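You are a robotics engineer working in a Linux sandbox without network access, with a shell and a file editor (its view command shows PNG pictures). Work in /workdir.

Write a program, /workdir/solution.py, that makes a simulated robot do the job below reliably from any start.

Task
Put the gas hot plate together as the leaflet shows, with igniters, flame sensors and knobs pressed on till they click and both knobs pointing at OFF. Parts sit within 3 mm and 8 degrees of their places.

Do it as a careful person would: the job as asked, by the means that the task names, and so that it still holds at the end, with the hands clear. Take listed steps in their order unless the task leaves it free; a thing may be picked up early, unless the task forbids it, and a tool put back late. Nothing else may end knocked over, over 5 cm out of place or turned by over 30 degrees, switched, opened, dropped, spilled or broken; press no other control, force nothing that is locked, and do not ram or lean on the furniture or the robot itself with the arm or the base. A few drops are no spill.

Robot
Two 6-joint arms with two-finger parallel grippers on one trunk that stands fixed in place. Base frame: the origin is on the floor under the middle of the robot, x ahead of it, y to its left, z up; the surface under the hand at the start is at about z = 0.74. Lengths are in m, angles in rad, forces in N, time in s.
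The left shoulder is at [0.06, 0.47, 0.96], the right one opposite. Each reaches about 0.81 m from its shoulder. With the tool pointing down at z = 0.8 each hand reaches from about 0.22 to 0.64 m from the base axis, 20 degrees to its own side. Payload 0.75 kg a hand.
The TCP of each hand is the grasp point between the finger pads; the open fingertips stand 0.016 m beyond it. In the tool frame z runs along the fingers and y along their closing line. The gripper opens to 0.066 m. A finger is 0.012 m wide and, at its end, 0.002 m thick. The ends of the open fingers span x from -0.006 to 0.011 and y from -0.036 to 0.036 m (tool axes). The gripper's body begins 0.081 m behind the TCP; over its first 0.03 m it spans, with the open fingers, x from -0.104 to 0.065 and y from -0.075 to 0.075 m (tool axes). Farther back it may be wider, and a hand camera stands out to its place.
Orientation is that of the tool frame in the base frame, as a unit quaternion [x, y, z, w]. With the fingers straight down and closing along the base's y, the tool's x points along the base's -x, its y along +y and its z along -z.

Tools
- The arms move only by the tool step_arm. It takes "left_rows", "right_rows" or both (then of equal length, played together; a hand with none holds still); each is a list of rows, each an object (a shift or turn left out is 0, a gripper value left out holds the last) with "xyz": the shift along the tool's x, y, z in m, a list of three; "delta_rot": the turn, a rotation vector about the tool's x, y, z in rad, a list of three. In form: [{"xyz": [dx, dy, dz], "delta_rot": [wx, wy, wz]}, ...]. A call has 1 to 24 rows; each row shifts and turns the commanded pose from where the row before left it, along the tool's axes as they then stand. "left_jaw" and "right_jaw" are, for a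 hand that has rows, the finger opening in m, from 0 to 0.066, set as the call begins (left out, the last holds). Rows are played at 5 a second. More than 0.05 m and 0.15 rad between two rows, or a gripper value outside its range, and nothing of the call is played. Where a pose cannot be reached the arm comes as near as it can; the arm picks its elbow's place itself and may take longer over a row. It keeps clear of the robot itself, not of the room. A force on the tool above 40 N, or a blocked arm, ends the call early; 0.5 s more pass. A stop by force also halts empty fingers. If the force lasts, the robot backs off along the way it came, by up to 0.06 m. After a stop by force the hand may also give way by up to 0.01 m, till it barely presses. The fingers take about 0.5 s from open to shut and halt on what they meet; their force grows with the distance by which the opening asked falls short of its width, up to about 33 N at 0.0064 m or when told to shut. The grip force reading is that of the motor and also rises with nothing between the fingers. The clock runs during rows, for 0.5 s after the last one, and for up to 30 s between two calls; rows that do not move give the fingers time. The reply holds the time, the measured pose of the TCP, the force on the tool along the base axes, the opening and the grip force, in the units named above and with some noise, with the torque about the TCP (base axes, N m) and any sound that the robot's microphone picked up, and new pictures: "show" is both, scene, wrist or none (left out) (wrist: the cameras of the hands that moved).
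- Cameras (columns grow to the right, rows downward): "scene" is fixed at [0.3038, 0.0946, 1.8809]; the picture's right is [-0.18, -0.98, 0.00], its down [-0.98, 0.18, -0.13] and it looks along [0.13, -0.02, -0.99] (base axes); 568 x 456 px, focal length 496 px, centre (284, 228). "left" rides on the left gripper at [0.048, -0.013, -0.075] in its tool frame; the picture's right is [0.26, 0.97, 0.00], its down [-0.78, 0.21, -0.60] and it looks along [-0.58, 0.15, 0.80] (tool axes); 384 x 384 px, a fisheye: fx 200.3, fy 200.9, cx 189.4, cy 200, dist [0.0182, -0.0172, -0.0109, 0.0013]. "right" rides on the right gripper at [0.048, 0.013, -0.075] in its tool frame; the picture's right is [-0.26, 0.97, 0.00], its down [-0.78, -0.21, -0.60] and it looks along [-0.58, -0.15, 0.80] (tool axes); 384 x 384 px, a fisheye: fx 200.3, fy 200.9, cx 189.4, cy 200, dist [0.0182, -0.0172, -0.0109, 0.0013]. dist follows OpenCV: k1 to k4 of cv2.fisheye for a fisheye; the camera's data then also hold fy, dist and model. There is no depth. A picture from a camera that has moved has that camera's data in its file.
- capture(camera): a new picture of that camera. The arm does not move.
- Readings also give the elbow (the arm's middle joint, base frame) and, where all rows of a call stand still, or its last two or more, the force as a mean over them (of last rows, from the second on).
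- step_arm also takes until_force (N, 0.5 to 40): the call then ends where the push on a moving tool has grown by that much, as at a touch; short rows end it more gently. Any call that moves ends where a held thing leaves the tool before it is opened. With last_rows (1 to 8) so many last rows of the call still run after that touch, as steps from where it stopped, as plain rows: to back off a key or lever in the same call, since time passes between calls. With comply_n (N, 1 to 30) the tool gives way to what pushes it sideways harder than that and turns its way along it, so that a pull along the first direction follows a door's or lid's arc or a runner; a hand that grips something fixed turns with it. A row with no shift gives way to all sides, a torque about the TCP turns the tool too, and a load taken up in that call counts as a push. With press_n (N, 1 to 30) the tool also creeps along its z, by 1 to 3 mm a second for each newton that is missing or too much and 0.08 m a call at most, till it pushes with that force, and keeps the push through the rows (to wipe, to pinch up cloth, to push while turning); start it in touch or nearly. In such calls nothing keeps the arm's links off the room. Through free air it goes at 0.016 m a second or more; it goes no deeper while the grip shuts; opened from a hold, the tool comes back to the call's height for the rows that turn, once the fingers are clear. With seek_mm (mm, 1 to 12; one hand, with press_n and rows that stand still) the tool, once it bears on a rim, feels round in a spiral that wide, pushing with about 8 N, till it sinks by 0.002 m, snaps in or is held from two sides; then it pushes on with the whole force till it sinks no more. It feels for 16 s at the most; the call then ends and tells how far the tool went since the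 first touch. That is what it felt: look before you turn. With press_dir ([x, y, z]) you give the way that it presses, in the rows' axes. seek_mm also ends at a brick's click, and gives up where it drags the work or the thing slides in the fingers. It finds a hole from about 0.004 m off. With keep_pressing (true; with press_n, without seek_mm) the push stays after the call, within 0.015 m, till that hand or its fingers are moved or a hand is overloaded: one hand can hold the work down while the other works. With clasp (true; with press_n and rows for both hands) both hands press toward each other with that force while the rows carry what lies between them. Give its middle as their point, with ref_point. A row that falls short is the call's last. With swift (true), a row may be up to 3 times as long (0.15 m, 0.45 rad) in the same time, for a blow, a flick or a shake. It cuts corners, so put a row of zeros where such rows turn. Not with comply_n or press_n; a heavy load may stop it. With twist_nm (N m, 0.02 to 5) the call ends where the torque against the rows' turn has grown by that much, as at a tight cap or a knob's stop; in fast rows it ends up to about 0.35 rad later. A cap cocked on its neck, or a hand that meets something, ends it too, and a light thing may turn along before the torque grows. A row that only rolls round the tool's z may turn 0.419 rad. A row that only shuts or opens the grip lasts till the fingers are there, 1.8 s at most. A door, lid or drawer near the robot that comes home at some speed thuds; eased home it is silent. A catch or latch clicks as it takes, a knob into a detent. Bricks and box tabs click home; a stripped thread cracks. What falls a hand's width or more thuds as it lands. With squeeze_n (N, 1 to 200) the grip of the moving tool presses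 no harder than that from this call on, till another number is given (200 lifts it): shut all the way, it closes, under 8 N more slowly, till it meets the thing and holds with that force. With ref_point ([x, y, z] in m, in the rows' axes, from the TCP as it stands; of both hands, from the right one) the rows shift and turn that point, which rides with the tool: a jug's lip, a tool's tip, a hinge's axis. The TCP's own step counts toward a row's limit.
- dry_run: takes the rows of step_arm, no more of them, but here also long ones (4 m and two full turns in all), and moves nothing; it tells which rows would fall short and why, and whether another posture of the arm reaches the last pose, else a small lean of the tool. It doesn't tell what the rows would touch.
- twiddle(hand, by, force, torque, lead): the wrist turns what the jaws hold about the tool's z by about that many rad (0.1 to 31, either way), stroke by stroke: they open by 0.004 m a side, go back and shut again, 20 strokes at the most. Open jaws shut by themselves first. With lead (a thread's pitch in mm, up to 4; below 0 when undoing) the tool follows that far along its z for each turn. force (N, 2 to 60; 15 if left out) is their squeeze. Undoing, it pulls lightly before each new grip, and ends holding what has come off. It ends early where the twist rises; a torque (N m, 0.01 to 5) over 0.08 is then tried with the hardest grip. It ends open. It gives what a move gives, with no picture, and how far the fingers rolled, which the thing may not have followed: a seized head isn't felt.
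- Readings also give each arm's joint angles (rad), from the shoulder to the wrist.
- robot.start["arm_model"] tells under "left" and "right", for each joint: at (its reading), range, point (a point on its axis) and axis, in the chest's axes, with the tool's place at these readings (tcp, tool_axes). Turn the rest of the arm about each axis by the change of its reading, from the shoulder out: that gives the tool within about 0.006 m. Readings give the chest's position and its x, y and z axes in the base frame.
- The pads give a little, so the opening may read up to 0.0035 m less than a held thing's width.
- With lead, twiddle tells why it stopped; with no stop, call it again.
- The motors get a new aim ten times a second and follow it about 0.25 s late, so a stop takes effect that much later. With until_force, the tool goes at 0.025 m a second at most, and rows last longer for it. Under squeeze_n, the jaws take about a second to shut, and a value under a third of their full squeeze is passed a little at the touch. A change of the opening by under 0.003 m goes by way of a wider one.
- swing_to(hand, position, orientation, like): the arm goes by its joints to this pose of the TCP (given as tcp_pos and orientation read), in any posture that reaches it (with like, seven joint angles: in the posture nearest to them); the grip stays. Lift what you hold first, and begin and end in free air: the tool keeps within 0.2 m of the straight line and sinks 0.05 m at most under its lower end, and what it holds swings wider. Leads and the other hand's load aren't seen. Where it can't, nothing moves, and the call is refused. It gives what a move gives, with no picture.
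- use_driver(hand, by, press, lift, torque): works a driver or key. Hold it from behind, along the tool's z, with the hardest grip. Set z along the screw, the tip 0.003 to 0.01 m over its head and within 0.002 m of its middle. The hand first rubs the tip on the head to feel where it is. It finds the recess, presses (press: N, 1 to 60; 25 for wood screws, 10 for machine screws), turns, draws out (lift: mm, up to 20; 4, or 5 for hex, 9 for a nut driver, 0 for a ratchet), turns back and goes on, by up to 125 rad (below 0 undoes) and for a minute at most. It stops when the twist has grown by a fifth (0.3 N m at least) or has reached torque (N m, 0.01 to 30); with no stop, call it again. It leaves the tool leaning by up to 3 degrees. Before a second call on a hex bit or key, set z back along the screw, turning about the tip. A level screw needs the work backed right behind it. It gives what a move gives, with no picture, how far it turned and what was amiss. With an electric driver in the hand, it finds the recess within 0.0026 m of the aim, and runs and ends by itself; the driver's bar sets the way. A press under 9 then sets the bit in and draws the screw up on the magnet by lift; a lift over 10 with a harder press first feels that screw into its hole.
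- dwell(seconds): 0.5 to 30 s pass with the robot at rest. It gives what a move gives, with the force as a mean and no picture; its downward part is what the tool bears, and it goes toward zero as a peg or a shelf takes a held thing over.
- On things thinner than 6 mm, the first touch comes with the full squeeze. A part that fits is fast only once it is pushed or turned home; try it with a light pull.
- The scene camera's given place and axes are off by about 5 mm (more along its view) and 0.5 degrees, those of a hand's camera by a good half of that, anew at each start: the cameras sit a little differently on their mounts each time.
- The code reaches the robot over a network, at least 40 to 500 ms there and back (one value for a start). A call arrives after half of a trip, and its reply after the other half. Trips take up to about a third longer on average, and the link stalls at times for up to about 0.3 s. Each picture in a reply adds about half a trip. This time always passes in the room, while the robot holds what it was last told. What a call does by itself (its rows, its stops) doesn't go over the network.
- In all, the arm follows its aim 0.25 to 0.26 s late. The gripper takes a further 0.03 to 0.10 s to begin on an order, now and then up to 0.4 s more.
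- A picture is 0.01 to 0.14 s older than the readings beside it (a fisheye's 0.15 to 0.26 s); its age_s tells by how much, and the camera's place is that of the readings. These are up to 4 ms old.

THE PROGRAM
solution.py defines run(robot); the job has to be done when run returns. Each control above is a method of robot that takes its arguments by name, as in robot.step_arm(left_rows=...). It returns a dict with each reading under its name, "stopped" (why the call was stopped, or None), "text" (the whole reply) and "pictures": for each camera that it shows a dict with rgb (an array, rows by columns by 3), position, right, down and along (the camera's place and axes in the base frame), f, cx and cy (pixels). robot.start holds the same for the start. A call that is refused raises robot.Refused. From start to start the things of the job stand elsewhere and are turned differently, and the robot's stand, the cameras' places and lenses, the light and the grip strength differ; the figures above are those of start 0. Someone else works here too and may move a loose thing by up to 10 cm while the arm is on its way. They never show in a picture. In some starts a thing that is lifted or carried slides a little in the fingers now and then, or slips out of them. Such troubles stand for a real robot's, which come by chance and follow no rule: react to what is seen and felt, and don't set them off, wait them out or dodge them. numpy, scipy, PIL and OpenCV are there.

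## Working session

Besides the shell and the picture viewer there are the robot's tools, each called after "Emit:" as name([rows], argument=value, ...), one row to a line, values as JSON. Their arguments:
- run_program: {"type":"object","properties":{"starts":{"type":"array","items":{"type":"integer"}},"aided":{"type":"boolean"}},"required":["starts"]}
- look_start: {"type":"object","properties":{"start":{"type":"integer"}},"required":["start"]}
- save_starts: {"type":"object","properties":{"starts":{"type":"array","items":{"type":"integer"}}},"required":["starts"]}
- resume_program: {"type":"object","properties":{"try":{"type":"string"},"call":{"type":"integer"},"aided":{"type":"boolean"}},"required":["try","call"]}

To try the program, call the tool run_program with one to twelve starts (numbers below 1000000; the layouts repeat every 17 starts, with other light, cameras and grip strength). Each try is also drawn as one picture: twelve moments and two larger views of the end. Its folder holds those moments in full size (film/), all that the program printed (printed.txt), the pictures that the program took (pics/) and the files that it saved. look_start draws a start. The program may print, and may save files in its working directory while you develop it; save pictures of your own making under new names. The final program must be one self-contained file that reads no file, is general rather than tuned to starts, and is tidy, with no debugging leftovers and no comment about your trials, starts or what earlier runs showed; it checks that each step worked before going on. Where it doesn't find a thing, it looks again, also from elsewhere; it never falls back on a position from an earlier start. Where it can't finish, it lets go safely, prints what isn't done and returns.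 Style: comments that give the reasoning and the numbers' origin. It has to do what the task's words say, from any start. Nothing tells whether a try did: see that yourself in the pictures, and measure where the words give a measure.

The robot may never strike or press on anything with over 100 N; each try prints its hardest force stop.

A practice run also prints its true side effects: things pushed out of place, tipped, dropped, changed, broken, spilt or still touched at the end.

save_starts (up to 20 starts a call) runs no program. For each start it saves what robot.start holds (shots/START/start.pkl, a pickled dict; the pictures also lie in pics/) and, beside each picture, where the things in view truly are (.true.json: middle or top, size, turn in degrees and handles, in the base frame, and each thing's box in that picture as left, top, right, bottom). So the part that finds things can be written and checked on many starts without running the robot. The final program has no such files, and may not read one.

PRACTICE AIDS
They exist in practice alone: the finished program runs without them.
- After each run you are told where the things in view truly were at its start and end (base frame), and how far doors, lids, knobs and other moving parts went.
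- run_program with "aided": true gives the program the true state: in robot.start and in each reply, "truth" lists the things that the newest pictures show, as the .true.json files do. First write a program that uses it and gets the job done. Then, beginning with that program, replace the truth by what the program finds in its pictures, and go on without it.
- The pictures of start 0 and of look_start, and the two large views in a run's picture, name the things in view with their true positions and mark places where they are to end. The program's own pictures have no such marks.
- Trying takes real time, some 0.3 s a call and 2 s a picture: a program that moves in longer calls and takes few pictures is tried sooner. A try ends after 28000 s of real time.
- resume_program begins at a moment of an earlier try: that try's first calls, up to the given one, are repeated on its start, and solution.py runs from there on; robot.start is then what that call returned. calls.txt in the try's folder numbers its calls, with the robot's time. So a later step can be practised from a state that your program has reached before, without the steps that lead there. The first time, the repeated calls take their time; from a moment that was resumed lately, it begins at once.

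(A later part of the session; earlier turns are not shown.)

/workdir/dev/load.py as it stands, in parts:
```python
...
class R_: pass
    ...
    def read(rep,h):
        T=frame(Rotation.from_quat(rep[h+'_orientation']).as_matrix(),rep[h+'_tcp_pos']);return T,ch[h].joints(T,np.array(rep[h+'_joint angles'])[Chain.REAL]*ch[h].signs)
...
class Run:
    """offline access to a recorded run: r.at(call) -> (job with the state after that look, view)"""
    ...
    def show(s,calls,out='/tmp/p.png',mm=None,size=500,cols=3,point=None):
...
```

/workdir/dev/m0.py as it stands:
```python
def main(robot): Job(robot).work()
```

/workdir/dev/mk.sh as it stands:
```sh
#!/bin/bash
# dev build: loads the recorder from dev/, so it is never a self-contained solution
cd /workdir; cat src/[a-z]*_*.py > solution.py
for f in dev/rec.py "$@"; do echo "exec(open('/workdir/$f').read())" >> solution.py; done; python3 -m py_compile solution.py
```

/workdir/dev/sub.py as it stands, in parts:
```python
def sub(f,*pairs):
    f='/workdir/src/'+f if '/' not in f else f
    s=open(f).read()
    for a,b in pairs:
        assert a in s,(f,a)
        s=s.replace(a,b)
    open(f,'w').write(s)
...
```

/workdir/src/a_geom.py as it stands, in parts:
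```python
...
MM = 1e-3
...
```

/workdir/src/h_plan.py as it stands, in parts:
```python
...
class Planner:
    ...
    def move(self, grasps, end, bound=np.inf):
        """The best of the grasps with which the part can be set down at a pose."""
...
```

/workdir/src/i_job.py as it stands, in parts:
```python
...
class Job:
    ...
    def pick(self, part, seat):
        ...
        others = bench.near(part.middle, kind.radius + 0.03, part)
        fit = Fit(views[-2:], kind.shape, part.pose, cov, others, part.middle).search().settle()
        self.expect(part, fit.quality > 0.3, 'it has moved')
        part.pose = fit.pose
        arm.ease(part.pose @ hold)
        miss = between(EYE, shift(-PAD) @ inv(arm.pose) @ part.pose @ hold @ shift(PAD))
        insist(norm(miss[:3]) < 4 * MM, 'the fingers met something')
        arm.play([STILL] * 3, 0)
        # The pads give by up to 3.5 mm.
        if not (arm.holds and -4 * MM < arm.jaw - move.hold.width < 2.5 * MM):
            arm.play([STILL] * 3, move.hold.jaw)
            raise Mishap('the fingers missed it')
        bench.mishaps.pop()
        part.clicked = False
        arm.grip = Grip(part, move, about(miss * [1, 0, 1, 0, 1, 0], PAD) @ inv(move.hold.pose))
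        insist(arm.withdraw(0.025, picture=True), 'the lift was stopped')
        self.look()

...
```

```bash
cd /workdir && cat dev/rec.py dev/m2.py dev/sub.py; cat dev/load.py
```

```text
import pickle,time,sys,traceback,io,os
np.set_printoptions(precision=1, suppress=True, linewidth=220)
class Recorder:
    def __init__(s,robot): s.r=robot;s.start=robot.start;s.Refused=robot.Refused;s.log=[];s.notes=[];s.out=open('trace.txt','w');s.job=None
    def __getattr__(s,name):
        def call(**kw):
            reply=getattr(s.r,name)(**kw);d=dict(reply)
            d['pictures']={k:{**p,'rgb':None} for k,p in reply.get('pictures',{}).items()}
            s.log.append((name,kw,d,''))
            e=extra(reply)
            if e: s.say('  !',*[x[:110] for x in e])
            return reply
        return call
    def say(s,*a): print(len(s.log),*a,file=s.out,flush=True)
    def save(s): pickle.dump(({**s.start,'pictures':{}},s.log,s.notes),open('log.pkl','wb'))
def extra(r): return [l for l in r['text'].split('\n') if not l.startswith(('clock','left_','right_','chest','left joints','right joints','taken','stops so far'))]
KINDS={k.name:k for k in LEAFLET_ORDER}
def mmdeg(x): return np.r_[x[:3]*1e3,x[3:]/DEG]
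def tilt_of(hold): return np.arctan2(hold.pose[:2,2]@unit(hold.pose[:2,1]@[[0,-1],[1,0]]),-hold.pose[2,2])/DEG
def state(job):
    rig=job.rig;P=job.bench.parts
    def grip(g): return g and dict(part=P.index(g.part) if g.part in P else None,hold=g.part.kind.holds.index(g.move.hold),spot=g.move.spot,guess=g.guess,pose=g.pose,cov=g.cov)
    return dict(surveys=job.surveys,state=rig.state.copy(),cov=rig.cov.copy(),arm=job.arm and job.arm.side,parts=[(p.kind.name,p.pose,p.seat) for p in P],
        arms={h:dict(aim=a.aim,way=a.way,learned=a.learned.copy(),nominal_mount=a.nominal_mount,adrift=a.adrift,seen_at=a.seen_at,grip=grip(a.grip)) for h,a in rig.arms.items()})
def restore(job,s):
    rig=job.rig;job.surveys=s.get('surveys',1);rig.state[:]=s['state'];rig.cov[:]=s['cov'];job.arm=s['arm'] and rig.arms[s['arm']];job.bench.parts[:]=[]
    for name,pose,seat in s['parts']:
        p=Part(KINDS[name],pose);p.seat=None if seat is None else min(p.kind.seats,key=lambda t:norm(t-seat));p.clicked=p.kind.click and seat is not None;job.bench.parts.append(p)
    for h,a in rig.arms.items():
        d=dict(s['arms'][h]);g=d.pop('grip');a.__dict__.update(d);a.grip=None
        if g and g['part'] is not None:
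            p=job.bench.parts[g['part']];a.grip=Grip(p,Move(0,a,p.kind.holds[g['hold']],None,g['spot']),g['guess']);a.grip.pose=g['pose'];a.grip.cov=g['cov']
def wrap_method(cls,name,after=None,before=None):
    f=getattr(cls,name)
    def g(self,*a,**k):
        if before: before(self,*a,**k)
        r=f(self,*a,**k)
        if after: after(self,r,*a,**k)
        return r
    setattr(cls,name,g)
def instrument(rec):
    say=rec.say;Q=[]
    wrap_method(Rig,'observe',lambda s,r,*a,**k:Q.append('%.2f'%F[-1].quality if r else '-'))
    wrap_method(Job,'locate',lambda j,r,v:say('locate',r,*Q[-2:],j.rig.state[58:]*1e3))
    def looked(job,v):
        a=job.arm;g=a.grip;i=[i for i,l in enumerate(rec.log) if l[2]['text']==a.reply['text']][-1]+1
        rec.notes.append(('look',i,a.side,v.pose,state(job)));t=''
        if g:
            s=min(g.part.kind.seats,key=lambda s:norm(pos(job.rig.case@s)-pos(g.part.pose)));S=job.rig.case@s if g.move.spot is None else g.move.spot
            d=between(g.move.hold.pose@shift(PAD),inv(g.pose)@shift(PAD))
            t=f"grip {mmdeg(between(EYE,shift(-PAD)@g.pose@g.move.hold.pose@shift(PAD)))} n{len(g.views)} q{g.fit(g.views[-1:],g.pose,spread(.01,.01)).settle((1.5,)).quality:.2f} w{a.jaw*1e3:.1f}"
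            if norm(pos(S)-pos(a.pose@g.pose))<.07: t+=f" miss {mmdeg(between(EYE,inv(S)@turned_like(g.part.kind,a.pose@g.pose,S)))}"
        say(f'  look@{i}',*Q[-2:],t);Q.clear()
    wrap_method(Job,'look',looked)
    def spotted(b,f,kind,views,point,but=None):
        if but: say('  spot',kind.name,'q%.2f m%.0f'%(f.quality,f.merit),'lean %.0f'%(lean_of(f.pose)/DEG),mmdeg(between(but.pose,turned_like(kind,f.pose,but.pose))))
    wrap_method(Bench,'spot',spotted)
    wrap_method(Bench,'find',lambda b,r,*a,**k:say('found',' '.join(f"{p.kind.name[-6:]}{np.rint(at(inv(b.rig.board),p.middle)*1e3).astype(int)}{lean_of(p.pose)/DEG:.0f}" for p in b.parts if p.seat is None)))
    wrap_method(Planner,'route',lambda s,m,*a:say('route',s.part.kind.name,m.arm and m.arm.side,m.hold and 'tilt %.0f'%tilt_of(m.hold),'%.1f'%m.cost,'' if m.spot is None else at(inv(s.rig.board),pos(m.spot))*1e3,'' if m.arm is None else 'q '+str(m.arm.joints_for(m.tool))))
    n=[0]
    def eased(a,r,goal,*_,**k): say('  ease',len(rec.log)-n[0],r,between(goal,a.pose)[:3]*1e3)
    wrap_method(Arm,'ease',eased,lambda *a,**k:n.__setitem__(0,len(rec.log)))
    wrap_method(Arm,'travel',lambda a,r,goal,*_,**k:say('  travel',a.side,r,between(goal,a.pose)[:3]*1e3))
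    def missed(a): g=a.grip;return g and min((pos(a.pose@g.pose)-pos(rec.job.rig.case@s) for s in g.part.kind.seats),key=norm)*1e3
    wrap_method(Job,'__init__',lambda j,*a:setattr(rec,'job',j))
    wrap_method(Arm,'land',lambda a,r,goal,*_,**k:say('  land',r,between(goal,a.pose)[:3]*1e3))
    wrap_method(Arm,'seek',lambda a,r,f:say('  seek',f,missed(a)))
    for m in ('survey','circle','overlook','inspect'): wrap_method(Job,m,None,lambda j,*a,m=m:say(m.upper(),*a))
    F=[]
    wrap_method(Fit,'settle',lambda f,r,*a,**k:(F.append(f),len(F)>5 and F.pop(0)))
    def inspected(job,f,part,*a,**k):
        f=(int(f[0]),int(f[1]),' '.join('%.2f'%x.quality for x in F[-(part.kind is KNOB)-2+part.clicked:]))
        S=job.rig.case@min(part.kind.seats,key=lambda s:norm(pos(job.rig.case@s)-pos(part.pose)))
        say('  judge',part.kind.name,*f,mmdeg(between(EYE,inv(S)@turned_like(part.kind,part.pose,S))))
    wrap_method(Job,'judge',inspected)
    def mounting(job,kind,seat):
        if job.bench.seated(seat): return
        say('=== mount',kind.name,'%.0f'%(seat[1,3]*1e3),'cpu %.0f'%time.process_time(),'clock',job.arm.reply['clock'] if job.arm else '');rec.notes.append(('mount',len(rec.log),state(job)));rec.save()
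    wrap_method(Job,'mount',None,mounting)
    init=Mishap.__init__
    def noted(s,*a): say('  MISHAP',*a);init(s,*a)
    Mishap.__init__=noted
def run(robot):
    rec=Recorder(robot);instrument(rec)
    try: main(rec)
    except Exception: traceback.print_exc(file=sys.stdout)
    rec.say('end cpu %.0f'%time.process_time());rec.save()
def main(robot):
    """drops each part once, with some chance, at a random row of its way to the seat"""
    rng=np.random.default_rng(int(abs(robot.start['left_wrist_force'][0]*1e3)+abs(robot.start['left_tcp_pos'][0]*1e4)+abs(robot.start['right_wrist_force'][2]*1e5)));job=Job(robot);armed=[False];seen=set();play=Arm.play;travel=Arm.travel
    def trav(a,*x,**k):
        g=a.grip
        if g and g.move.spot is None:
            key=(g.part.kind.name,len([p for p in job.bench.parts if p.seat is not None]))
            if key not in seen: seen.add(key);armed[0]=rng.random()<CHANCE
        return travel(a,*x,**k)
    def ply(a,rows,jaw=None,picture=False,**o):
        if armed[0] and a.grip and picture and len(rows)>6:
            armed[0]=False;k=int(rng.integers(2,len(rows)-3));play(a,rows[:k]);where=at(inv(job.rig.case),pos(a.pose@a.grip.pose))
            play(a,rows[k:k+2],a.jaw+0.008);play(a,[STILL]*2,0);a.aim,a.adrift=a.read,True
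            robot.say('  DROP',a.grip.part.kind.name,k,len(rows),where*1e3);print('DROP',a.grip.part.kind.name,np.rint(where*1e3));return False
        return play(a,rows,jaw,picture,**o)
    Arm.play,Arm.travel=ply,trav
    job.work()
CHANCE=0.3
def sub(f,*pairs):
    f='/workdir/src/'+f if '/' not in f else f
    s=open(f).read()
    for a,b in pairs:
        assert a in s,(f,a)
        s=s.replace(a,b)
    open(f,'w').write(s)
def cut(f,a,b,new):
    """replace from a up to (not including) b; b=None: to the end"""
    f='/workdir/src/'+f if '/' not in f else f
    s=open(f).read();i=s.index(a);j=len(s) if b is None else s.index(b,i)
    open(f,'w').write(s[:i]+new+s[j:])
import glob
for f in sorted(glob.glob('/workdir/src/[a-z]*_*.py')): exec(open(f).read())
exec(open('/workdir/dev/tools.py').read())
def oldviews(run):
    start,log,notes=pickle.load(open(f'/workdir/runs/{run}/log.pkl','rb'));V={}
    class R: pass
    r=R();r.start=start;rig=Rig(r)
    order=[i for i,l in enumerate(log) if l[0]=='step_arm' and l[2]['pictures']]
    for n in notes:
        if n[0]=='view':
            _,i,side,pose,tool,case,board=n
            if run.startswith('012'): i=order.pop(0)
            rep=log[i][2]
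            if side not in rep['pictures']: continue
            A=rig.arms[side];A.note(rep);v=rig.view(A);A.nominal_mount=inv(tool)@pose;v.lens=v.clear.copy();rig.mask_fingers(v);v.pose=pose;v.tool=tool;v.case=case;v.board=board;v.side=side;V[i+1]=v
    return V
def zoom(v,p,mm,size=300,things=(),others=()):
    half=mm*MM/norm(pos(v.pose)-p)*200;sc=size/2/half
    c=v.project(np.array(p));M=np.array([[sc,0,size/2-sc*c[0]],[0,sc,size/2-sc*c[1]]])
    im=cv2.warpAffine(v.rgb[:,:,::-1],M,(size,size),flags=cv2.INTER_CUBIC)
    im=(255*(im/255.)**0.7).astype(np.uint8)
    for shape,T in things:
        for u in Edges(v,shape,T,others,2.0).uv: cv2.circle(im,tuple(np.rint((M@[*u,1])*16).astype(int)),14,(0,0,255),-1,cv2.LINE_AA,4)
    return np.ascontiguousarray(im[::-1,::-1]) if v.bends is not None else im
def survey_views(run):
    start,log,notes=pickle.load(open(f'/workdir/runs/{run}/log.pkl','rb'));V=oldviews(run)
    class R: pass
    r=R();r.start=start;rig=Rig(r);s=[n for n in notes if n[0]=='snap'][-1][2];rig.state[np.r_[0:52,58:64]]=s['state']
    vs=[v for k,v in sorted(V.items()) if v.tool[2,3]>0.9]
    for v in vs: v.pose=rig.board@inv(v.board)@v.pose
    sc=View([l for l in log if l[0]=='capture'][0][2]['pictures']['scene']);sc.pose=rig.camera(sc)
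    return rig,vs+[sc],start['truth']
import json
SHORT={'chrome drip ring':'drip ring','large burner head':'large head','small burner head':'small head','large burner cap':'large cap','small burner cap':'small cap','iron grate':'grate','copper flame sensor':'flame sensor','white igniter':'igniter','burner knob':'knob'}
def layout(n):
    """true parts in the board's frame: (name, centre, tilt, yaw)"""
    n%=17;L=[t for f in glob.glob(f'/workdir/shots/{n}/pics/*.true.json') for t in json.load(open(f))['things']]
    for r in glob.glob(f'/workdir/runs/012_start{n}'):
        for l in pickle.load(open(r+'/log.pkl','rb'))[1]: L+=l[2].get('truth',[])
    T={(t['name'],round(t['centre'][0],2),round(t['centre'][1],2)):t for t in L}
    b=[t for t in T.values() if 'board' in t['name']][0]['centre']
    return [(SHORT[t['name']],np.array(t['centre'])-[b[0],b[1],BOARD_Z],t['tilt'],t['yaw']) for k,t in sorted(T.items()) if t['name'] in SHORT],np.array(b)
SURV=(0,1,3,6,7,8,10,13,16)
class R_: pass
def loadrun(run):
    d=glob.glob(f'/workdir/runs/{run}*')[0];start,log,notes=pickle.load(open(d+'/log.pkl','rb'));return d,start,log,notes
def motions(run):
    """per call: side, commanded joints per row, joints before, joints after, kw"""
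    d,start,log,notes=loadrun(run);out=[];aim={};q={}
    ch={h:Chain(start,h) for h in ('left','right')}
    def read(rep,h):
        T=frame(Rotation.from_quat(rep[h+'_orientation']).as_matrix(),rep[h+'_tcp_pos']);return T,ch[h].joints(T,np.array(rep[h+'_joint angles'])[Chain.REAL]*ch[h].signs)
    for i,(name,kw,rep,_) in enumerate(log):
        if name=='swing_to': h=kw['hand'];aim[h]=frame(Rotation.from_quat(kw['orientation']).as_matrix(),kw['position']);q[h]=read(rep,h)[1]
        if name=='step_arm':
            h='left' if 'left_rows' in kw else 'right';C=[ch[h].joints(aim[h],q[h])]
            for r in kw[h+'_rows']:
                aim[h]=aim[h]@frame(rot(r.get('delta_rot',[0,0,0])),r['xyz']);C.append(ch[h].joints(aim[h],C[-1]))
            T,qq=read(rep,h);out.append((i+1,h,np.array(C),q[h],qq,rep,ch[h]));q[h]=qq
            if rep['stopped']: aim[h]=T
    return out
from PIL import Image
import copy as _copy
class Run:
    """offline access to a recorded run: r.at(call) -> (job with the state after that look, view)"""
    def __init__(s,run):
        s.d,s.start,s.log,s.notes=loadrun(run);fs=sorted(glob.glob(s.d+'/pics/*.png'),key=lambda f:int(os.path.basename(f).split('_')[0]))
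        def pic(f): return {**json.load(open(f[:-3]+'json')),'rgb':np.array(Image.open(f).convert('RGB'))}
        s.pic=pic;first=[f for f in fs if '/000_' in f];need=[(i+1,c) for i,l in enumerate(s.log) for c in l[2]['pictures']]
        s.start['pictures']={f.split('_')[-1][:-4]:pic(f) for f in first};rest=fs[len(fs)-len(need):]
        s.files=dict(zip(need,rest));s.looks={n[1]:n for n in s.notes if n[0]=='look'}
        for c in ('left','right'):
            if c not in s.start['pictures']: s.start['pictures'][c]=pic([f for f in glob.glob('/workdir/start0/pics/000_%s.png'%c)][0])
    def reply(s,i):
        r=dict(s.log[i-1][2]);r['pictures']={c:{**p,'rgb':s.pic(s.files[i,c])['rgb']} for c,p in r['pictures'].items()};return r
    def at(s,i):
        r=R_();r.start=s.start;job=Job(r);n=s.looks[i];restore(job,_copy.deepcopy(n[4]));a=job.rig.arms[n[2]];a.note(s.reply(i))
        v=View(a.reply['pictures'][a.side]);v.hand,v.q,v.jaw,v.pose=a,a.q,a.jaw,n[3];job.rig.mask_fingers(v);return job,v
    def show(s,calls,out='/tmp/p.png',mm=None,size=500,cols=3,point=None):
        ims=[]
        for i in calls:
            job,v=s.at(i);a=v.hand;v.clear=v.lens;F=(fingers(v.jaw),a.pose)
            things=[(p.kind.shape,p.pose) for p in job.bench.parts];p=at(a.pose,PAD) if point is None else point
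            if mm: im=zoom(v,p,mm,size,things+[(CASE,job.rig.case),(F[0][:2],F[1])],things+[F,(CASE[:2],job.rig.case)])
            else: im=np.ascontiguousarray(draw(v,things+[(CASE,job.rig.case),(F[0][:2],F[1])],size/384,others=things+[F,(CASE[:2],job.rig.case)])[::-1,::-1])
            ims.append(im)
        mont(ims,min(cols,len(ims)),out,calls)
_r=open('/workdir/dev/rec.py').read();exec(_r[_r.index('KINDS='):_r.index('def wrap_method')])
def new_survey(run):
    """bench without parts, the views of the first survey, layout number"""
    r=Run(run);calls=sorted(r.looks)[:12];job,_=r.at(calls[-1]);job.bench.parts[:]=[];views=[]
    i=[i+1 for i,l in enumerate(r.log) if l[0]=='capture'][0];sc=View(r.reply(i)['pictures']['scene']);sc.pose=job.rig.camera(sc)
    for c in calls:
        j,v=r.at(c);v.pose=job.rig.board@inv(j.rig.board)@v.pose;views.append(v)
    return job,[sc]+views,int(run.split('start')[1])%17
def overlay(v,f,p,size=380,mm=18):
    half=mm*MM/norm(pos(v.pose)-p)*200;sc=size/2/half
    c=v.project(np.array(p));M=np.array([[sc,0,size/2-sc*c[0]],[0,sc,size/2-sc*c[1]]])
    im=cv2.warpAffine(v.rgb[:,:,::-1],M,(size,size),flags=cv2.INTER_CUBIC)
    e=Edges(v,f.shape,f.pose,f.others,2.5)
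    if e.count:
        e.measure(1.5)
        for u,w,fo in zip(e.uv,e.weight,e.found):
            w=w*(norm(u-fo)<1.2)
            cv2.circle(im,tuple(np.rint((M@[*u,1])*16).astype(int)),40,(0,int(255*w),int(255*(1-w))),-1,cv2.LINE_AA,4)
    return np.ascontiguousarray(im[::-1,::-1])
```

```bash
cd /workdir && python3 - <<'E'
exec(open('dev/sub.py').read())
sub('i_job.py',("""        # The pads give by up to 3.5 mm.
        if not (arm.holds and -4 * MM < arm.jaw - move.hold.width < 2.5 * MM):""","""        # The pads give and slant, so the opening reads up to 2.5 mm off a part's width.
        if not (arm.holds and abs(arm.jaw - move.hold.width) < 3 * MM):"""))
E
dev/mk.sh dev/m0.py && echo ok; grep -nE "MISHAP|mount|!" runs/025_start81/trace.txt | head -70
```

```text
ok
1:2 === mount igniter 95 cpu 1 clock 
43:33   ! heard: snap
47:36 === mount igniter -95 cpu 42 clock 118.5
62:53   ! the right tool went since the first touch: [-0.0035, 0.0018, -0.0076] stopped in row 2 (right hand): it sank and bears again, or is held from two sides; the commanded pose is now t
64:54   ! the right tool went since the first touch: [-0.001, 0.0084, -0.0017]
66:54   MISHAP it did not click
71:63   ! heard: snap
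75:66 === mount flame sensor 95 cpu 45 clock 188.1
92:90   ! the left tool went since the first touch: [0.0004, -0.0003, -0.0008] heard: snap stopped in row 2 (left hand): it sank and bears again, or is held from two sides; the commanded pose is now th
96:92 === mount flame sensor -95 cpu 47 clock 237.6
110:109   ! heard: snap
114:112 === mount drip ring 95 cpu 50 clock 278.8
133:136 === mount drip ring -95 cpu 56 clock 327.6
143:147   ! heard: thud stopped in row 8 (right hand): the held thing left the tool; the commanded pose is now the measured one
145:147   MISHAP the way was cut short
177:176 === mount large head 95 cpu 72 clock 418.2
196:200 === mount small head -95 cpu 75 clock 462.5
213:223 === mount large cap 95 cpu 76 clock 506.1
230:245 === mount small cap -95 cpu 78 clock 548.3
247:264 === mount grate 95 cpu 80 clock 587.5
264:282 === mount grate -95 cpu 84 clock 622.5
281:298 === mount knob 30 cpu 87 clock 656.5
290:311   MISHAP the fingers missed it
317:348   ! heard: snap
321:351 === mount knob -30 cpu 93 clock 755.4
327:355   MISHAP it is not where it was
371:378   MISHAP it is not where it was
426:424   ! the right tool went since the first touch: [0.0006, -0.0039, -0.0111] heard: snap stopped in row 2 (right hand): it sank and bears again, or is held from two sides; the commanded pose is now t
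```

Emit:
run_program(starts=[69,76,1005,1006])

```text
start 69: the program ran to its end; ended at 743 s after 345 calls; force stops 0; side effects: none; picture: runs/027_start69/film.png
truly, at the start (base frame, m): chrome drip ring middle [0.41, 0.24, 0.759], turned -90.0 degrees; large burner head middle [0.336, 0.119, 0.764], turned 18.0 degrees; large burner cap middle [0.405, -0.126, 0.759], turned -173.0 degrees; iron grate middle [0.635, 0.276, 0.779], turned -147.0 degrees; chrome drip ring middle [0.41, -0.32, 0.759], turned -90.0 degrees; small burner head middle [0.324, -0.166, 0.757], turned 81.0 degrees; small burner cap middle [0.354, 0.01, 0.759], turned 144.0 degrees; iron grate middle [0.617, -0.336, 0.779], turned -114.0 degrees; white igniter middle [0.423, -0.024, 0.766], turned 12.0 degrees; copper flame sensor middle [0.468, 0.381, 0.766], turned 26.0 degrees; burner knob middle [0.366, 0.355, 0.763], turned -139.0 degrees; white igniter middle [0.319, -0.064, 0.745], turned -93.0 degrees; burner knob middle [0.351, -0.438, 0.763], turned 129.0 degrees; hot plate job board middle [0.5, -0.04, 0.748], turned -90.0 degrees; hot plate case middle [0.555, -0.04, 0.791], turned -90.0 degrees
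truly, at the end (base frame, m): chrome drip ring middle [0.567, 0.056, 0.821], turned -92.0 degrees; large burner head middle [0.567, 0.055, 0.832], turned -29.0 degrees; large burner cap middle [0.566, 0.055, 0.845], turned 175.0 degrees; iron grate middle [0.566, 0.056, 0.841], turned -180.0 degrees; chrome drip ring middle [0.567, -0.136, 0.821], turned -137.0 degrees; small burner head middle [0.566, -0.135, 0.832], turned -57.0 degrees; small burner cap middle [0.566, -0.135, 0.845], turned 113.0 degrees; iron grate middle [0.566, -0.136, 0.841], turned -89.0 degrees; white igniter middle [0.533, 0.055, 0.833], turned 0.0 degrees; burner knob middle [0.484, -0.01, 0.828], turned -90.0 degrees; white igniter middle [0.537, -0.135, 0.833], turned 121.0 degrees; copper flame sensor middle [0.597, -0.135, 0.834], turned 107.0 degrees; burner knob middle [0.484, -0.07, 0.828], turned -89.0 degrees
The hot plate is put together.

start 76: the program ran to its end; ended at 1152 s after 329 calls; force stops 0; side effects: none; picture: runs/027_start76/film.png
truly, at the start (base frame, m): chrome drip ring middle [0.36, 0.34, 0.759], turned -90.0 degrees; large burner head middle [0.308, 0.204, 0.764], turned -40.0 degrees; large burner cap middle [0.34, -0.018, 0.759], turned -90.0 degrees; iron grate middle [0.546, 0.38, 0.779], turned 93.0 degrees; chrome drip ring middle [0.36, -0.22, 0.759], turned -90.0 degrees; small burner head middle [0.34, -0.1, 0.764], turned -90.0 degrees; small burner cap middle [0.276, 0.069, 0.755], turned 151.0 degrees; iron grate middle [0.53, -0.226, 0.779], turned -90.0 degrees; white igniter middle [0.27, 0.144, 0.745], turned 86.0 degrees; copper flame sensor middle [0.434, 0.441, 0.766], turned 58.0 degrees; burner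 knob middle [0.312, 0.449, 0.763], turned -89.0 degrees; white igniter middle [0.272, 0.005, 0.754], turned 111.0 degrees; burner knob middle [0.405, -0.34, 0.763], turned 48.0 degrees; hot plate case middle [0.505, 0.06, 0.791], turned -90.0 degrees; hot plate job board middle [0.45, 0.06, 0.748], turned -90.0 degrees
truly, at the end (base frame, m): chrome drip ring middle [0.36, 0.34, 0.759], turned -90.0 degrees; large burner head middle [0.308, 0.204, 0.764], turned -40.0 degrees; large burner cap middle [0.34, -0.018, 0.759], turned -90.0 degrees; iron grate middle [0.546, 0.38, 0.779], turned 93.0 degrees; chrome drip ring middle [0.36, -0.22, 0.759], turned -90.0 degrees; small burner head middle [0.34, -0.1, 0.764], turned -90.0 degrees; small burner cap middle [0.275, 0.069, 0.754], turned 151.0 degrees; iron grate middle [0.53, -0.226, 0.779], turned -90.0 degrees; white igniter middle [0.483, 0.155, 0.833], turned -126.0 degrees; copper flame sensor middle [0.551, 0.155, 0.834], turned 57.0 degrees; burner knob middle [0.312, 0.449, 0.763], turned -89.0 degrees; burner knob middle [0.405, -0.34, 0.763], turned 48.0 degrees
flame sensor: it did not click
flame sensor: it did not click
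flame sensor: it did not click
flame sensor: no hold reaches it
flame sensor: no hold reaches it
flame sensor: no hold reaches it
flame sensor: no hold reaches it
flame sensor: no hold reaches it
flame sensor: no hold reaches it
flame sensor: no hold reaches it
flame sensor: it is not where it was
flame sensor: no hold reaches it
Not on: flame sensor, drip ring, drip ring, large head, small head, large cap, small cap, grate, grate, knob, knob

start 1005: the program ran to its end; ended at 869 s after 358 calls; force stops 0; side effects: none; picture: runs/027_start1005/film.png
truly, at the start (base frame, m): chrome drip ring middle [0.331, 0.245, 0.759], turned 92.0 degrees; large burner head middle [0.363, 0.135, 0.764], turned -5.0 degrees; large burner cap middle [0.357, -0.102, 0.759], turned 41.0 degrees; iron grate middle [0.53, 0.246, 0.779], turned -90.0 degrees; chrome drip ring middle [0.36, -0.32, 0.759], turned -90.0 degrees; small burner head middle [0.34, -0.2, 0.764], turned -90.0 degrees; small burner cap middle [0.311, 0.031, 0.759], turned 167.0 degrees; iron grate middle [0.612, -0.361, 0.779], turned -169.0 degrees; white igniter middle [0.384, 0.024, 0.766], turned 172.0 degrees; copper flame sensor middle [0.421, 0.302, 0.766], turned -62.0 degrees; burner knob middle [0.321, 0.358, 0.763], turned -27.0 degrees; white igniter middle [0.293, -0.1, 0.766], turned 26.0 degrees; copper flame sensor middle [0.482, -0.441, 0.766], turned -63.0 degrees; burner knob middle [0.319, -0.433, 0.763], turned -30.0 degrees; hot plate case middle [0.505, -0.04, 0.791], turned -90.0 degrees; hot plate job board middle [0.45, -0.04, 0.748], turned -90.0 degrees
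truly, at the end (base frame, m): chrome drip ring middle [0.516, 0.055, 0.821], turned 14.0 degrees; large burner head middle [0.517, 0.055, 0.832], turned -50.0 degrees; large burner cap middle [0.518, 0.055, 0.845], turned 26.0 degrees; iron grate middle [0.517, 0.054, 0.841], turned -91.0 degrees; chrome drip ring middle [0.516, -0.136, 0.821], turned -60.0 degrees; small burner head middle [0.517, -0.135, 0.832], turned -73.0 degrees; small burner cap middle [0.517, -0.135, 0.845], turned 139.0 degrees; iron grate middle [0.516, -0.135, 0.841], turned -180.0 degrees; white igniter middle [0.483, 0.055, 0.833], turned 142.0 degrees; burner knob middle [0.434, -0.01, 0.828], turned -90.0 degrees; white igniter middle [0.487, -0.135, 0.833], turned -19.0 degrees; copper flame sensor middle [0.547, -0.135, 0.834], turned -61.0 degrees; burner knob middle [0.434, -0.07, 0.828], turned -89.0 degrees
The hot plate is put together.

start 1006: the program ran to its end; ended at 865 s after 384 calls; force stops 0; side effects: none; picture: runs/027_start1006/film.png
truly, at the start (base frame, m): chrome drip ring middle [0.36, 0.29, 0.759], turned -90.0 degrees; large burner head middle [0.354, 0.155, 0.764], turned 77.0 degrees; large burner cap middle [0.34, -0.068, 0.759], turned -90.0 degrees; iron grate middle [0.576, 0.326, 0.779], turned 107.0 degrees; chrome drip ring middle [0.36, -0.27, 0.759], turned -90.0 degrees; small burner head middle [0.465, -0.35, 0.764], turned -84.0 degrees; small burner cap middle [0.276, 0.037, 0.755], turned -101.0 degrees; iron grate middle [0.61, -0.333, 0.779], turned -151.0 degrees; white igniter middle [0.346, 0.073, 0.766], turned 11.0 degrees; copper flame sensor middle [0.438, 0.396, 0.766], turned -123.0 degrees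; burner knob middle [0.336, 0.399, 0.763], turned -72.0 degrees; white igniter middle [0.297, -0.011, 0.766], turned -164.0 degrees; copper flame sensor middle [0.403, -0.397, 0.766], turned -149.0 degrees; burner knob middle [0.288, -0.373, 0.763], turned -74.0 degrees; hot plate case middle [0.505, 0.01, 0.791], turned -90.0 degrees; hot plate job board middle [0.45, 0.01, 0.748], turned -90.0 degrees
truly, at the end (base frame, m): chrome drip ring middle [0.516, 0.106, 0.821], turned -76.0 degrees; large burner head middle [0.517, 0.105, 0.832], turned 50.0 degrees; large burner cap middle [0.517, 0.105, 0.845], turned -70.0 degrees; iron grate middle [0.517, 0.105, 0.841], turned 89.0 degrees; chrome drip ring middle [0.516, -0.085, 0.821], turned -40.0 degrees; small burner head middle [0.517, -0.085, 0.832], turned -70.0 degrees; small burner cap middle [0.517, -0.085, 0.845], turned 90.0 degrees; iron grate middle [0.517, -0.086, 0.841], turned -90.0 degrees; white igniter middle [0.483, 0.105, 0.833], turned 27.0 degrees; burner knob middle [0.434, 0.04, 0.828], turned -90.0 degrees; white igniter middle [0.487, -0.085, 0.833], turned 157.0 degrees; burner knob middle [0.434, -0.02, 0.828], turned -93.0 degrees
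large cap: it is not where it was
knob: it does not sit right
The hot plate is put together.
```

```bash
cd /workdir && cut -c1-230 runs/027_start76/trace.txt | sed -n '1,400p' | awk '/mount flame sensor -95/{f=1} f' | head -130; head -32 runs/027_start76/trace.txt | cut -c1-400
```

```text
104 === mount flame sensor -95 cpu 47 clock 258.5
104 route flame sensor right tilt 30 0.8  q [ 0.1  0.6  1.9  0.9  0.5 -1.8]
107   travel left True [-0.6 -1.7 -5.1]
108   travel right True [1.3 3.  0.1]
108   look@108 - 0.87 
108   spot flame sensor q0.81 m13 lean 0 [ 0.1  1.8  0.2 -0.2  0.1 -0. ]
113   ease 5 True [0.1 0.9 0.3]
113   look@113 - 0.87 
115   ease 2 True [-0.1 -0.1 -0.2]
117   look@117 - 0.90 grip [-1.  -0.2 -0.7  0.8 -0.  -0.7] n1 q0.55 w9.0
119   travel right True [ 0.1 -0.3 -4.6]
119   look@119 0.74 - grip [-1.  -0.3 -0.9  0.4  0.7 -0.4] n2 q0.58 w9.0 miss [-0.  -0.8 23.5 -0.   1.5 -0. ]
122   ease 3 True [-0.3  0.2 -1.3]
122   look@122 0.74 - grip [-1.  -0.3 -0.9  0.5  0.7 -0.4] n3 q0.57 w9.0 miss [-0.3 -0.   9.9 -0.   0.1  0. ]
124   land True [-0.5 -0.9  4.6]
125   ! the right tool went since the first touch: [0.0015, 0.0007, -0.0063] stopped in row 2 (right hand): it sank and bears again, or is held from two sides; the commanded pose is now t
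125   seek 10 [ 1.6 -0.3 -2.2]
126   ! the right tool went since the first touch: [0.0011, 0.0004, -0.0015] stopped in row 2 (right hand): it sank and bears again, or is held from two sides; the commanded pose is now t
126   seek 18 [ 4.2  0.4 -3.7]
126   MISHAP it did not click
130   travel right True [-1.9  0.8 -1.2]
130   look@130 0.75 - grip [-1.  -0.3 -0.9  0.2  0.3 -0.2] n4 q0.25 w8.6 miss [-1.8  0.9 26.8  0.1 -0.3 -0. ]
135   ease 5 True [-0.3 -0.3 -1.2]
135   look@135 0.74 - grip [-0.3 -0.2 -6.8 -0.8  6.8  0.5] n1 q0.62 w8.6 miss [-5.3 -1.5 14.7 -0.9  7.2  0. ]
140   ease 5 True [0.9 0.3 1.4]
140   look@140 0.76 - grip [-0.3 -0.1 -6.9 -0.4  7.3  0.2] n2 q0.55 w8.6 miss [ 0.5  0.7 12.  -0.8  0.5  0. ]
142   land True [ 0.3 -0.   0.7]
143   ! the right tool went since the first touch: [-0.0011, -0.0001, -0.0001]
143   seek 10 [-0.2  0.7 -0.2]
144   ! the right tool went since the first touch: [-0.0011, -0.0005, 0.0]
144   seek 18 [-1.2  0.1  0.1]
144   MISHAP it did not click
148   travel right True [-0.  -0.  -1.4]
148   look@148 0.73 - grip [-0.4 -0.  -6.6  0.   7.2 -0.1] n3 q0.43 w9.0 miss [ 0.2 -0.8 26.5 -0.5 -0.1 -0. ]
152   ease 4 True [-0.3  0.5  0.6]
152   look@152 0.70 - grip [-1.5 -0.1 -6.4  0.5  5.7 -0.4] n4 q0.59 w9.0 miss [ 1.2  0.2 12.1 -0.8 -1.3 -0. ]
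155   ease 3 True [0.4 0.7 0.2]
155   look@155 0.67 - grip [-1.3 -0.1 -7.   0.5  5.7 -0.4] n5 q0.55 w9.0 miss [ 0.1  0.7 11.5 -0.1  0.1  0. ]
157   land True [ 1.4 -0.   6.6]
158   ! the right tool went since the first touch: [0.0018, -0.0004, -0.0054] stopped in row 2 (right hand): it sank and bears again, or is held from two sides; the commanded pose is now t
158   seek 10 [ 3.9 -0.3  1.1]
159   ! the right tool went since the first touch: [0.0004, 0.0004, -0.0002]
159   seek 18 [5.3 0.7 0.9]
159   MISHAP it did not click
164   travel right True [ 2.2 -3.2 -1.5]
164   look@164 0.91 - grip [-1.6 -0.  -6.8  0.8  6.7 -0.6] n6 q0.35 w8.2
169   ease 5 True [ 0.3 -0.6 -0.7]
169   look@169 0.92 - grip [-2.  -0.2 -6.3  1.5  8.  -1.2] n7 q0.36 w8.2
171   land True [-1.3 -0.1 -2.6]
173   look@173 0.89 0.72 
173 route flame sensor right tilt 30 0.5  q [ 0.7  0.5  1.7  0.3  0.5 -0.6]
174   travel right True [-0.1  0.7  0.5]
174   look@174 0.95 0.64 
174   spot flame sensor q0.86 m13 lean 90 [  0.8  -2.6   2.6 -77.6  45.4   0.7]
174 route flame sensor None None inf  
174   MISHAP no hold reaches it
175 CIRCLE [ 0.4 -0.1  0.8] 4
176   travel right True [ 0.6 -1.8 -0. ]
176   look@176 0.85 0.88 
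177   travel right True [-1.8  0.9 -0.3]
177   look@177 0.91 0.86 
178   travel right True [-1.4  1.2  0.2]
178   look@178 0.90 - 
179   travel right True [ 0.4 -0.3  0.7]
179   look@179 0.88 0.73 
179 found e head[-142  143   12]0 l head[-110 -161   10]0 p ring[-90 281   9]2 grate[ 96 320  28]0 grate[  80 -287   28]0 p ring[ -89 -282    7]3 ll cap[-174    9    3]39 ge cap[-111  -78    9]2 knob[ -45 -401   12]0 knob[-139  39
179 route flame sensor None None inf  
179   MISHAP no hold reaches it
180 CIRCLE [ 0.5 -0.1  0.8] 4
181   travel right True [-1.1  2.  -0.2]
181   look@181 0.85 0.88 
182   travel right True [ 0.1 -0.7 -0.2]
182   look@182 0.90 0.88 
183   travel right True [ 1.  -1.2  0.2]
183   look@183 0.92 - 
184   travel right True [-0.9  1.5 -0.6]
184   look@184 0.89 0.73 
184 found e head[-142  143   12]0 l head[-111 -161   10]0 p ring[-90 280   9]2 grate[ 96 320  28]0 grate[  80 -287   28]0 p ring[ -89 -282    7]3 ll cap[-174    9    3]39 ge cap[-111  -78    9]2 knob[ -45 -401   12]0 knob[-139  38
184 route flame sensor None None inf  
184   MISHAP no hold reaches it
185 CIRCLE [ 0.4 -0.1  0.8] 4
186   travel right True [-1.3  1.4 -0.2]
186   look@186 0.84 0.86 
187   travel right True [-1.8 -1.1 -3.5]
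187   look@187 0.91 0.87 
188   travel right True [-0.2 -1.8  2. ]
188   look@188 0.91 - 
189   travel right True [ 1.2 -1.3 -2.3]
189   look@189 0.88 0.71 
189 found e head[-142  143   12]0 l head[-110 -161   10]0 p ring[-90 280   9]2 grate[ 96 320  28]0 grate[  80 -287   28]0 p ring[ -89 -282    7]3 ll cap[-174    9    3]39 ge cap[-111  -78    9]2 knob[ -45 -401   12]0 knob[-139  38
189 route flame sensor None None inf  
189   MISHAP no hold reaches it
190 CIRCLE [ 0.4 -0.1  0.8] 4
191   travel right True [-1.9  0.1  1. ]
191   look@191 0.84 0.86 
192   travel right True [-1.9 -0.7 -1.9]
192   look@192 0.89 0.86 
193   travel right True [1.2 0.  2.6]
193   look@193 0.92 - 
194   travel right True [ 0.5 -1.  -0.9]
194   look@194 0.87 0.74 
194 found e head[-142  143   12]0 l head[-110 -161   10]0 p ring[-90 280   9]2 grate[ 96 320  28]0 grate[  80 -287   28]0 p ring[ -89 -282    7]3 ll cap[-174    9    3]39 ge cap[-111  -78    9]2 knob[ -45 -401   12]0 knob[-139  38
194 SURVEY
194 OVERLOOK
195   travel right True [ 2.9 -0.8 -1.2]
196 locate False - - [324.  80.   0. 448.  48.   0.]
197   travel left True [ 1.1  3.1 -1.7]
198   travel left True [ 0.2  1.8 -5.8]
199   travel left True [ 0.4 -1.  -3.7]
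200   travel left True [-2.3 -0.2 -1.9]
201   travel left True [ 0.5 -1.6 -1.7]
202   travel left True [-1.  -1.8  1.7]
202   look@197 0.80 0.65 
202   look@198 0.75 0.85 
202   look@199 0.61 0.85 
202   look@200 - 0.84 
202   look@201 - 0.91 
202   look@202 0.83 0.86 
203   travel left True [ 1.2  1.  -2. ]
204   travel right True [ 1.2  2.8 -2.1]
205   travel right True [-1.  -0.4 -0.9]
206   travel right True [ 0.6  0.5 -1.3]
207   travel right True [-0.5  0.  -0.9]
208   travel right True [-1.1  0.2  1.6]
209   travel right True [-1.8 -0.6  0.3]
209   look@204 0.84 0.71 
209   look@205 0.87 0.73 
209   look@206 0.86 0.72 
209   look@207 0.76 0.83 
209   look@208 - 0.91 
0 locate True 0.55 0.75 [499.   51.6  -6.6 443.7  53.2  -3.6]
2 === mount igniter 95 cpu 1 clock 
2 SURVEY
2 OVERLOOK
3 locate False - - [324.  32.   0. 448.  48.   0.]
4   travel left True [2.2 0.8 0.1]
5   travel left True [-0.4  1.7 -0.1]
6   travel left True [ 0.7 -2.1 -0.7]
7   travel left True [-0.3 -1.7  0.1]
8   travel left True [-1.   1.3 -0.8]
9   travel left True [-1.  -0.1 -0.2]
9   look@4 0.84 - 
9   look@5 0.79 0.64 
9   look@6 0.63 0.71 
9   look@7 0.76 0.80 
9   look@8 - 0.84 
9   look@9 0.88 0.74 
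10   travel left True [-0.2 -0.6 -0.5]
11   travel right True [-0.4 -1.5 -1.3]
12   travel right True [ 1.   0.3 -1.3]
13   travel right True [0.4 1.  0.6]
14   travel right True [-2.1 -0.6  1.4]
15   travel right True [0.1 0.6 0.4]
16   travel right True [-0.1  0.1 -0.4]
16   look@11 0.89 - 
16   look@12 0.87 0.60 
16   look@13 0.88 0.56 
16   look@14 0.77 0.80 
16   look@15 - 0.92 
16   look@16 0.86 0.75 
16 found e head[-142  143   12]0 l head[-111 -161   10]0 p ring[-90 281   9]2 grate[ 96 320  28]0 grate[  80 -287   28]0 p ring[ -90 -282    7]3 ll cap[-174    9    3]39 ge cap[-111  -78    9]2 knob[ -45 -401   12]0 knob[-139  390   12]0 gniter[-178  -56    2]0 sensor[-16 381  14]0 gniter[-181   84   -7]90 sensor[  51 -413   14]0
16 route igniter left tilt 90 17.1 [-15.   5.  62.] q [-1.   0.5  2.  -0.   0.7  2.2]
```

View /workdir/runs/027_start76/film.png

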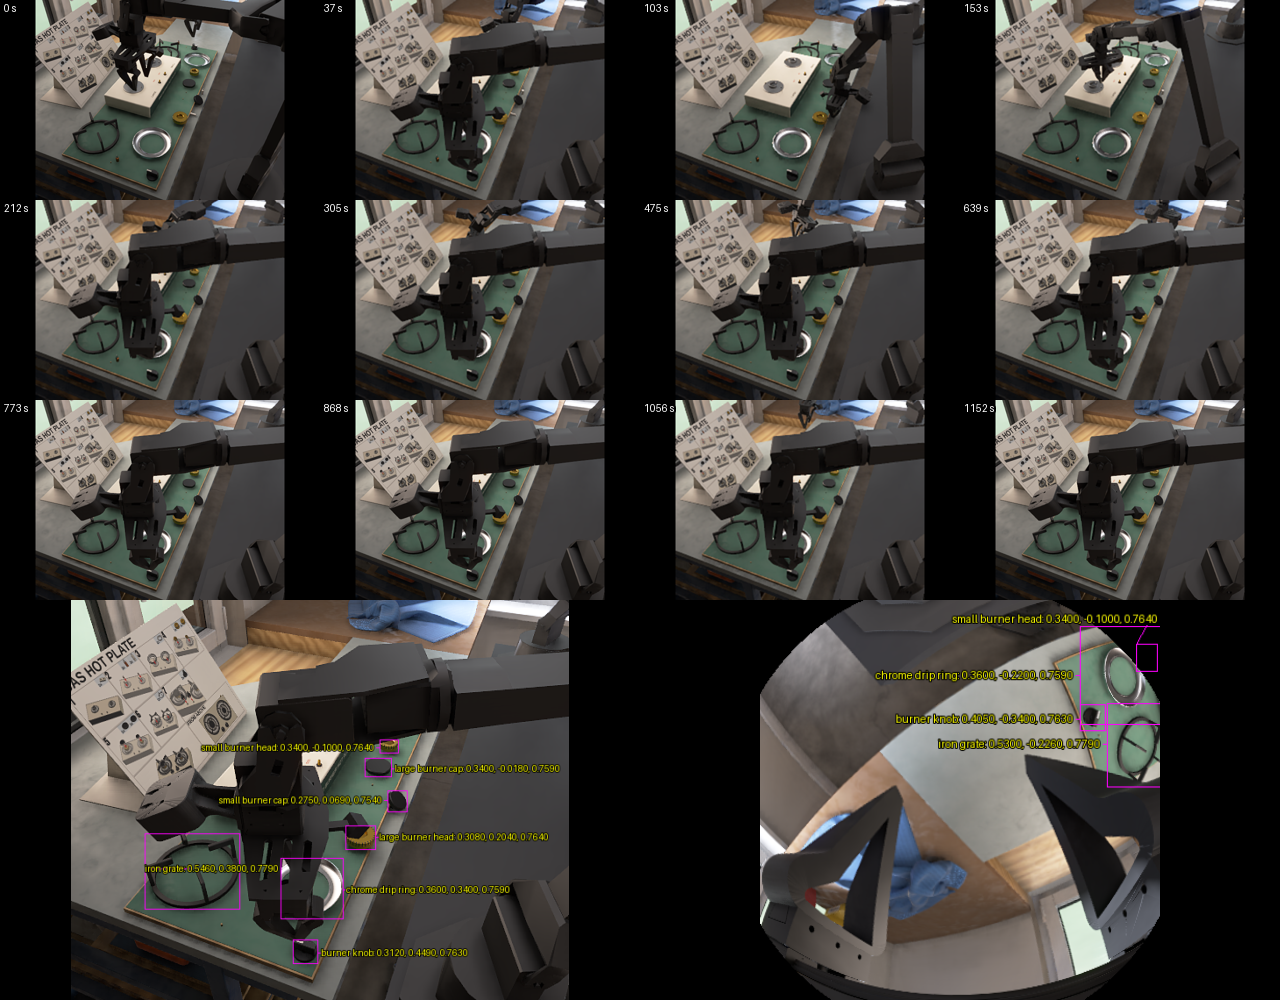

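```bash
cd /workdir && export OMP_NUM_THREADS=1 OPENBLAS_NUM_THREADS=1 && python3 - <<'E'
exec(open('dev/load.py').read())
r=Run('027_start76')
r.show([117,119,122,130,135,140,148,155,169,173,174,176],mm=32,size=380,cols=4)
for i in (123,124,125,126,141,142,143,144,156,157,158,159):
    rep=r.log[i-1][2];print(i,np.array(rep['right_tcp_pos'])*1e3,rep['right_wrist_force'],rep['right_ft_torque'],rep['right_gripper_width'],rep['right_grip_force'],np.round(rep['right_joint angles'],3))
E
```

```text
123 [542.4 -31.2 849.3] [-0.3, -2.5, 5.0] [0.14, -0.19, 0.06] 0.009 21.1 [ 0.82  0.9   0.    0.95 -0.38  0.84  0.74]
124 [542.4 -31.4 849.2] [5.9, 5.3, 4.7] [0.08, -0.06, 0.01] 0.009 20.5 [ 0.82  0.9   0.    0.95 -0.38  0.84  0.74]
125 [544.1 -30.8 842.4] [-2.2, -2.4, 2.6] [0.08, 0.01, 0.05] 0.0086 21.3 [ 0.82  0.9   0.    0.97 -0.4   0.81  0.76]
126 [546.1 -29.7 840.9] [-4.1, -4.9, 0.8] [0.12, -0.07, 0.01] 0.0086 21.1 [ 0.83  0.91  0.    0.97 -0.43  0.8   0.79]
141 [545.7 -28.9 841.7] [0.7, 0.2, 2.1] [0.12, -0.13, 0.07] 0.0086 21.0 [ 0.84  0.88  0.    1.06 -0.56  0.69  0.9 ]
142 [545.7 -29.  841.4] [2.3, 1.4, 0.9] [-0.02, -0.04, -0.04] 0.0086 20.9 [ 0.84  0.88  0.    1.06 -0.56  0.69  0.9 ]
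143 [544.7 -28.4 840.5] [-10.7, -8.9, 13.7] [-0.08, 0.01, 0.03] 0.009 21.1 [ 0.84  0.87  0.    1.09 -0.6   0.66  0.95]
144 [543.5 -29.  840.8] [3.5, 7.0, 12.1] [-0.12, 0.02, -0.07] 0.009 21.1 [ 0.84  0.86  0.    1.12 -0.62  0.64  0.97]
156 [546.6 -28.5 847.3] [-0.3, 0.2, 9.9] [-0.11, 0.0, 0.04] 0.009 20.4 [ 0.88  0.96  0.    0.86 -0.6   0.94  1.14]
157 [546.6 -29.  847.3] [-3.5, -2.8, 2.1] [0.01, 0.07, 0.0] 0.009 20.7 [ 0.87  0.96  0.    0.86 -0.6   0.94  1.14]
158 [548.5 -29.3 841.9] [-3.6, -2.7, 2.0] [0.11, 0.0, 0.07] 0.0086 21.4 [ 0.88  0.97  0.    0.88 -0.64  0.91  1.19]
159 [549.3 -28.1 841.9] [-1.8, -3.9, 14.9] [-0.31, 0.14, -0.07] 0.0082 20.8 [ 0.89  0.98  0.    0.87 -0.69  0.93  1.25]
```

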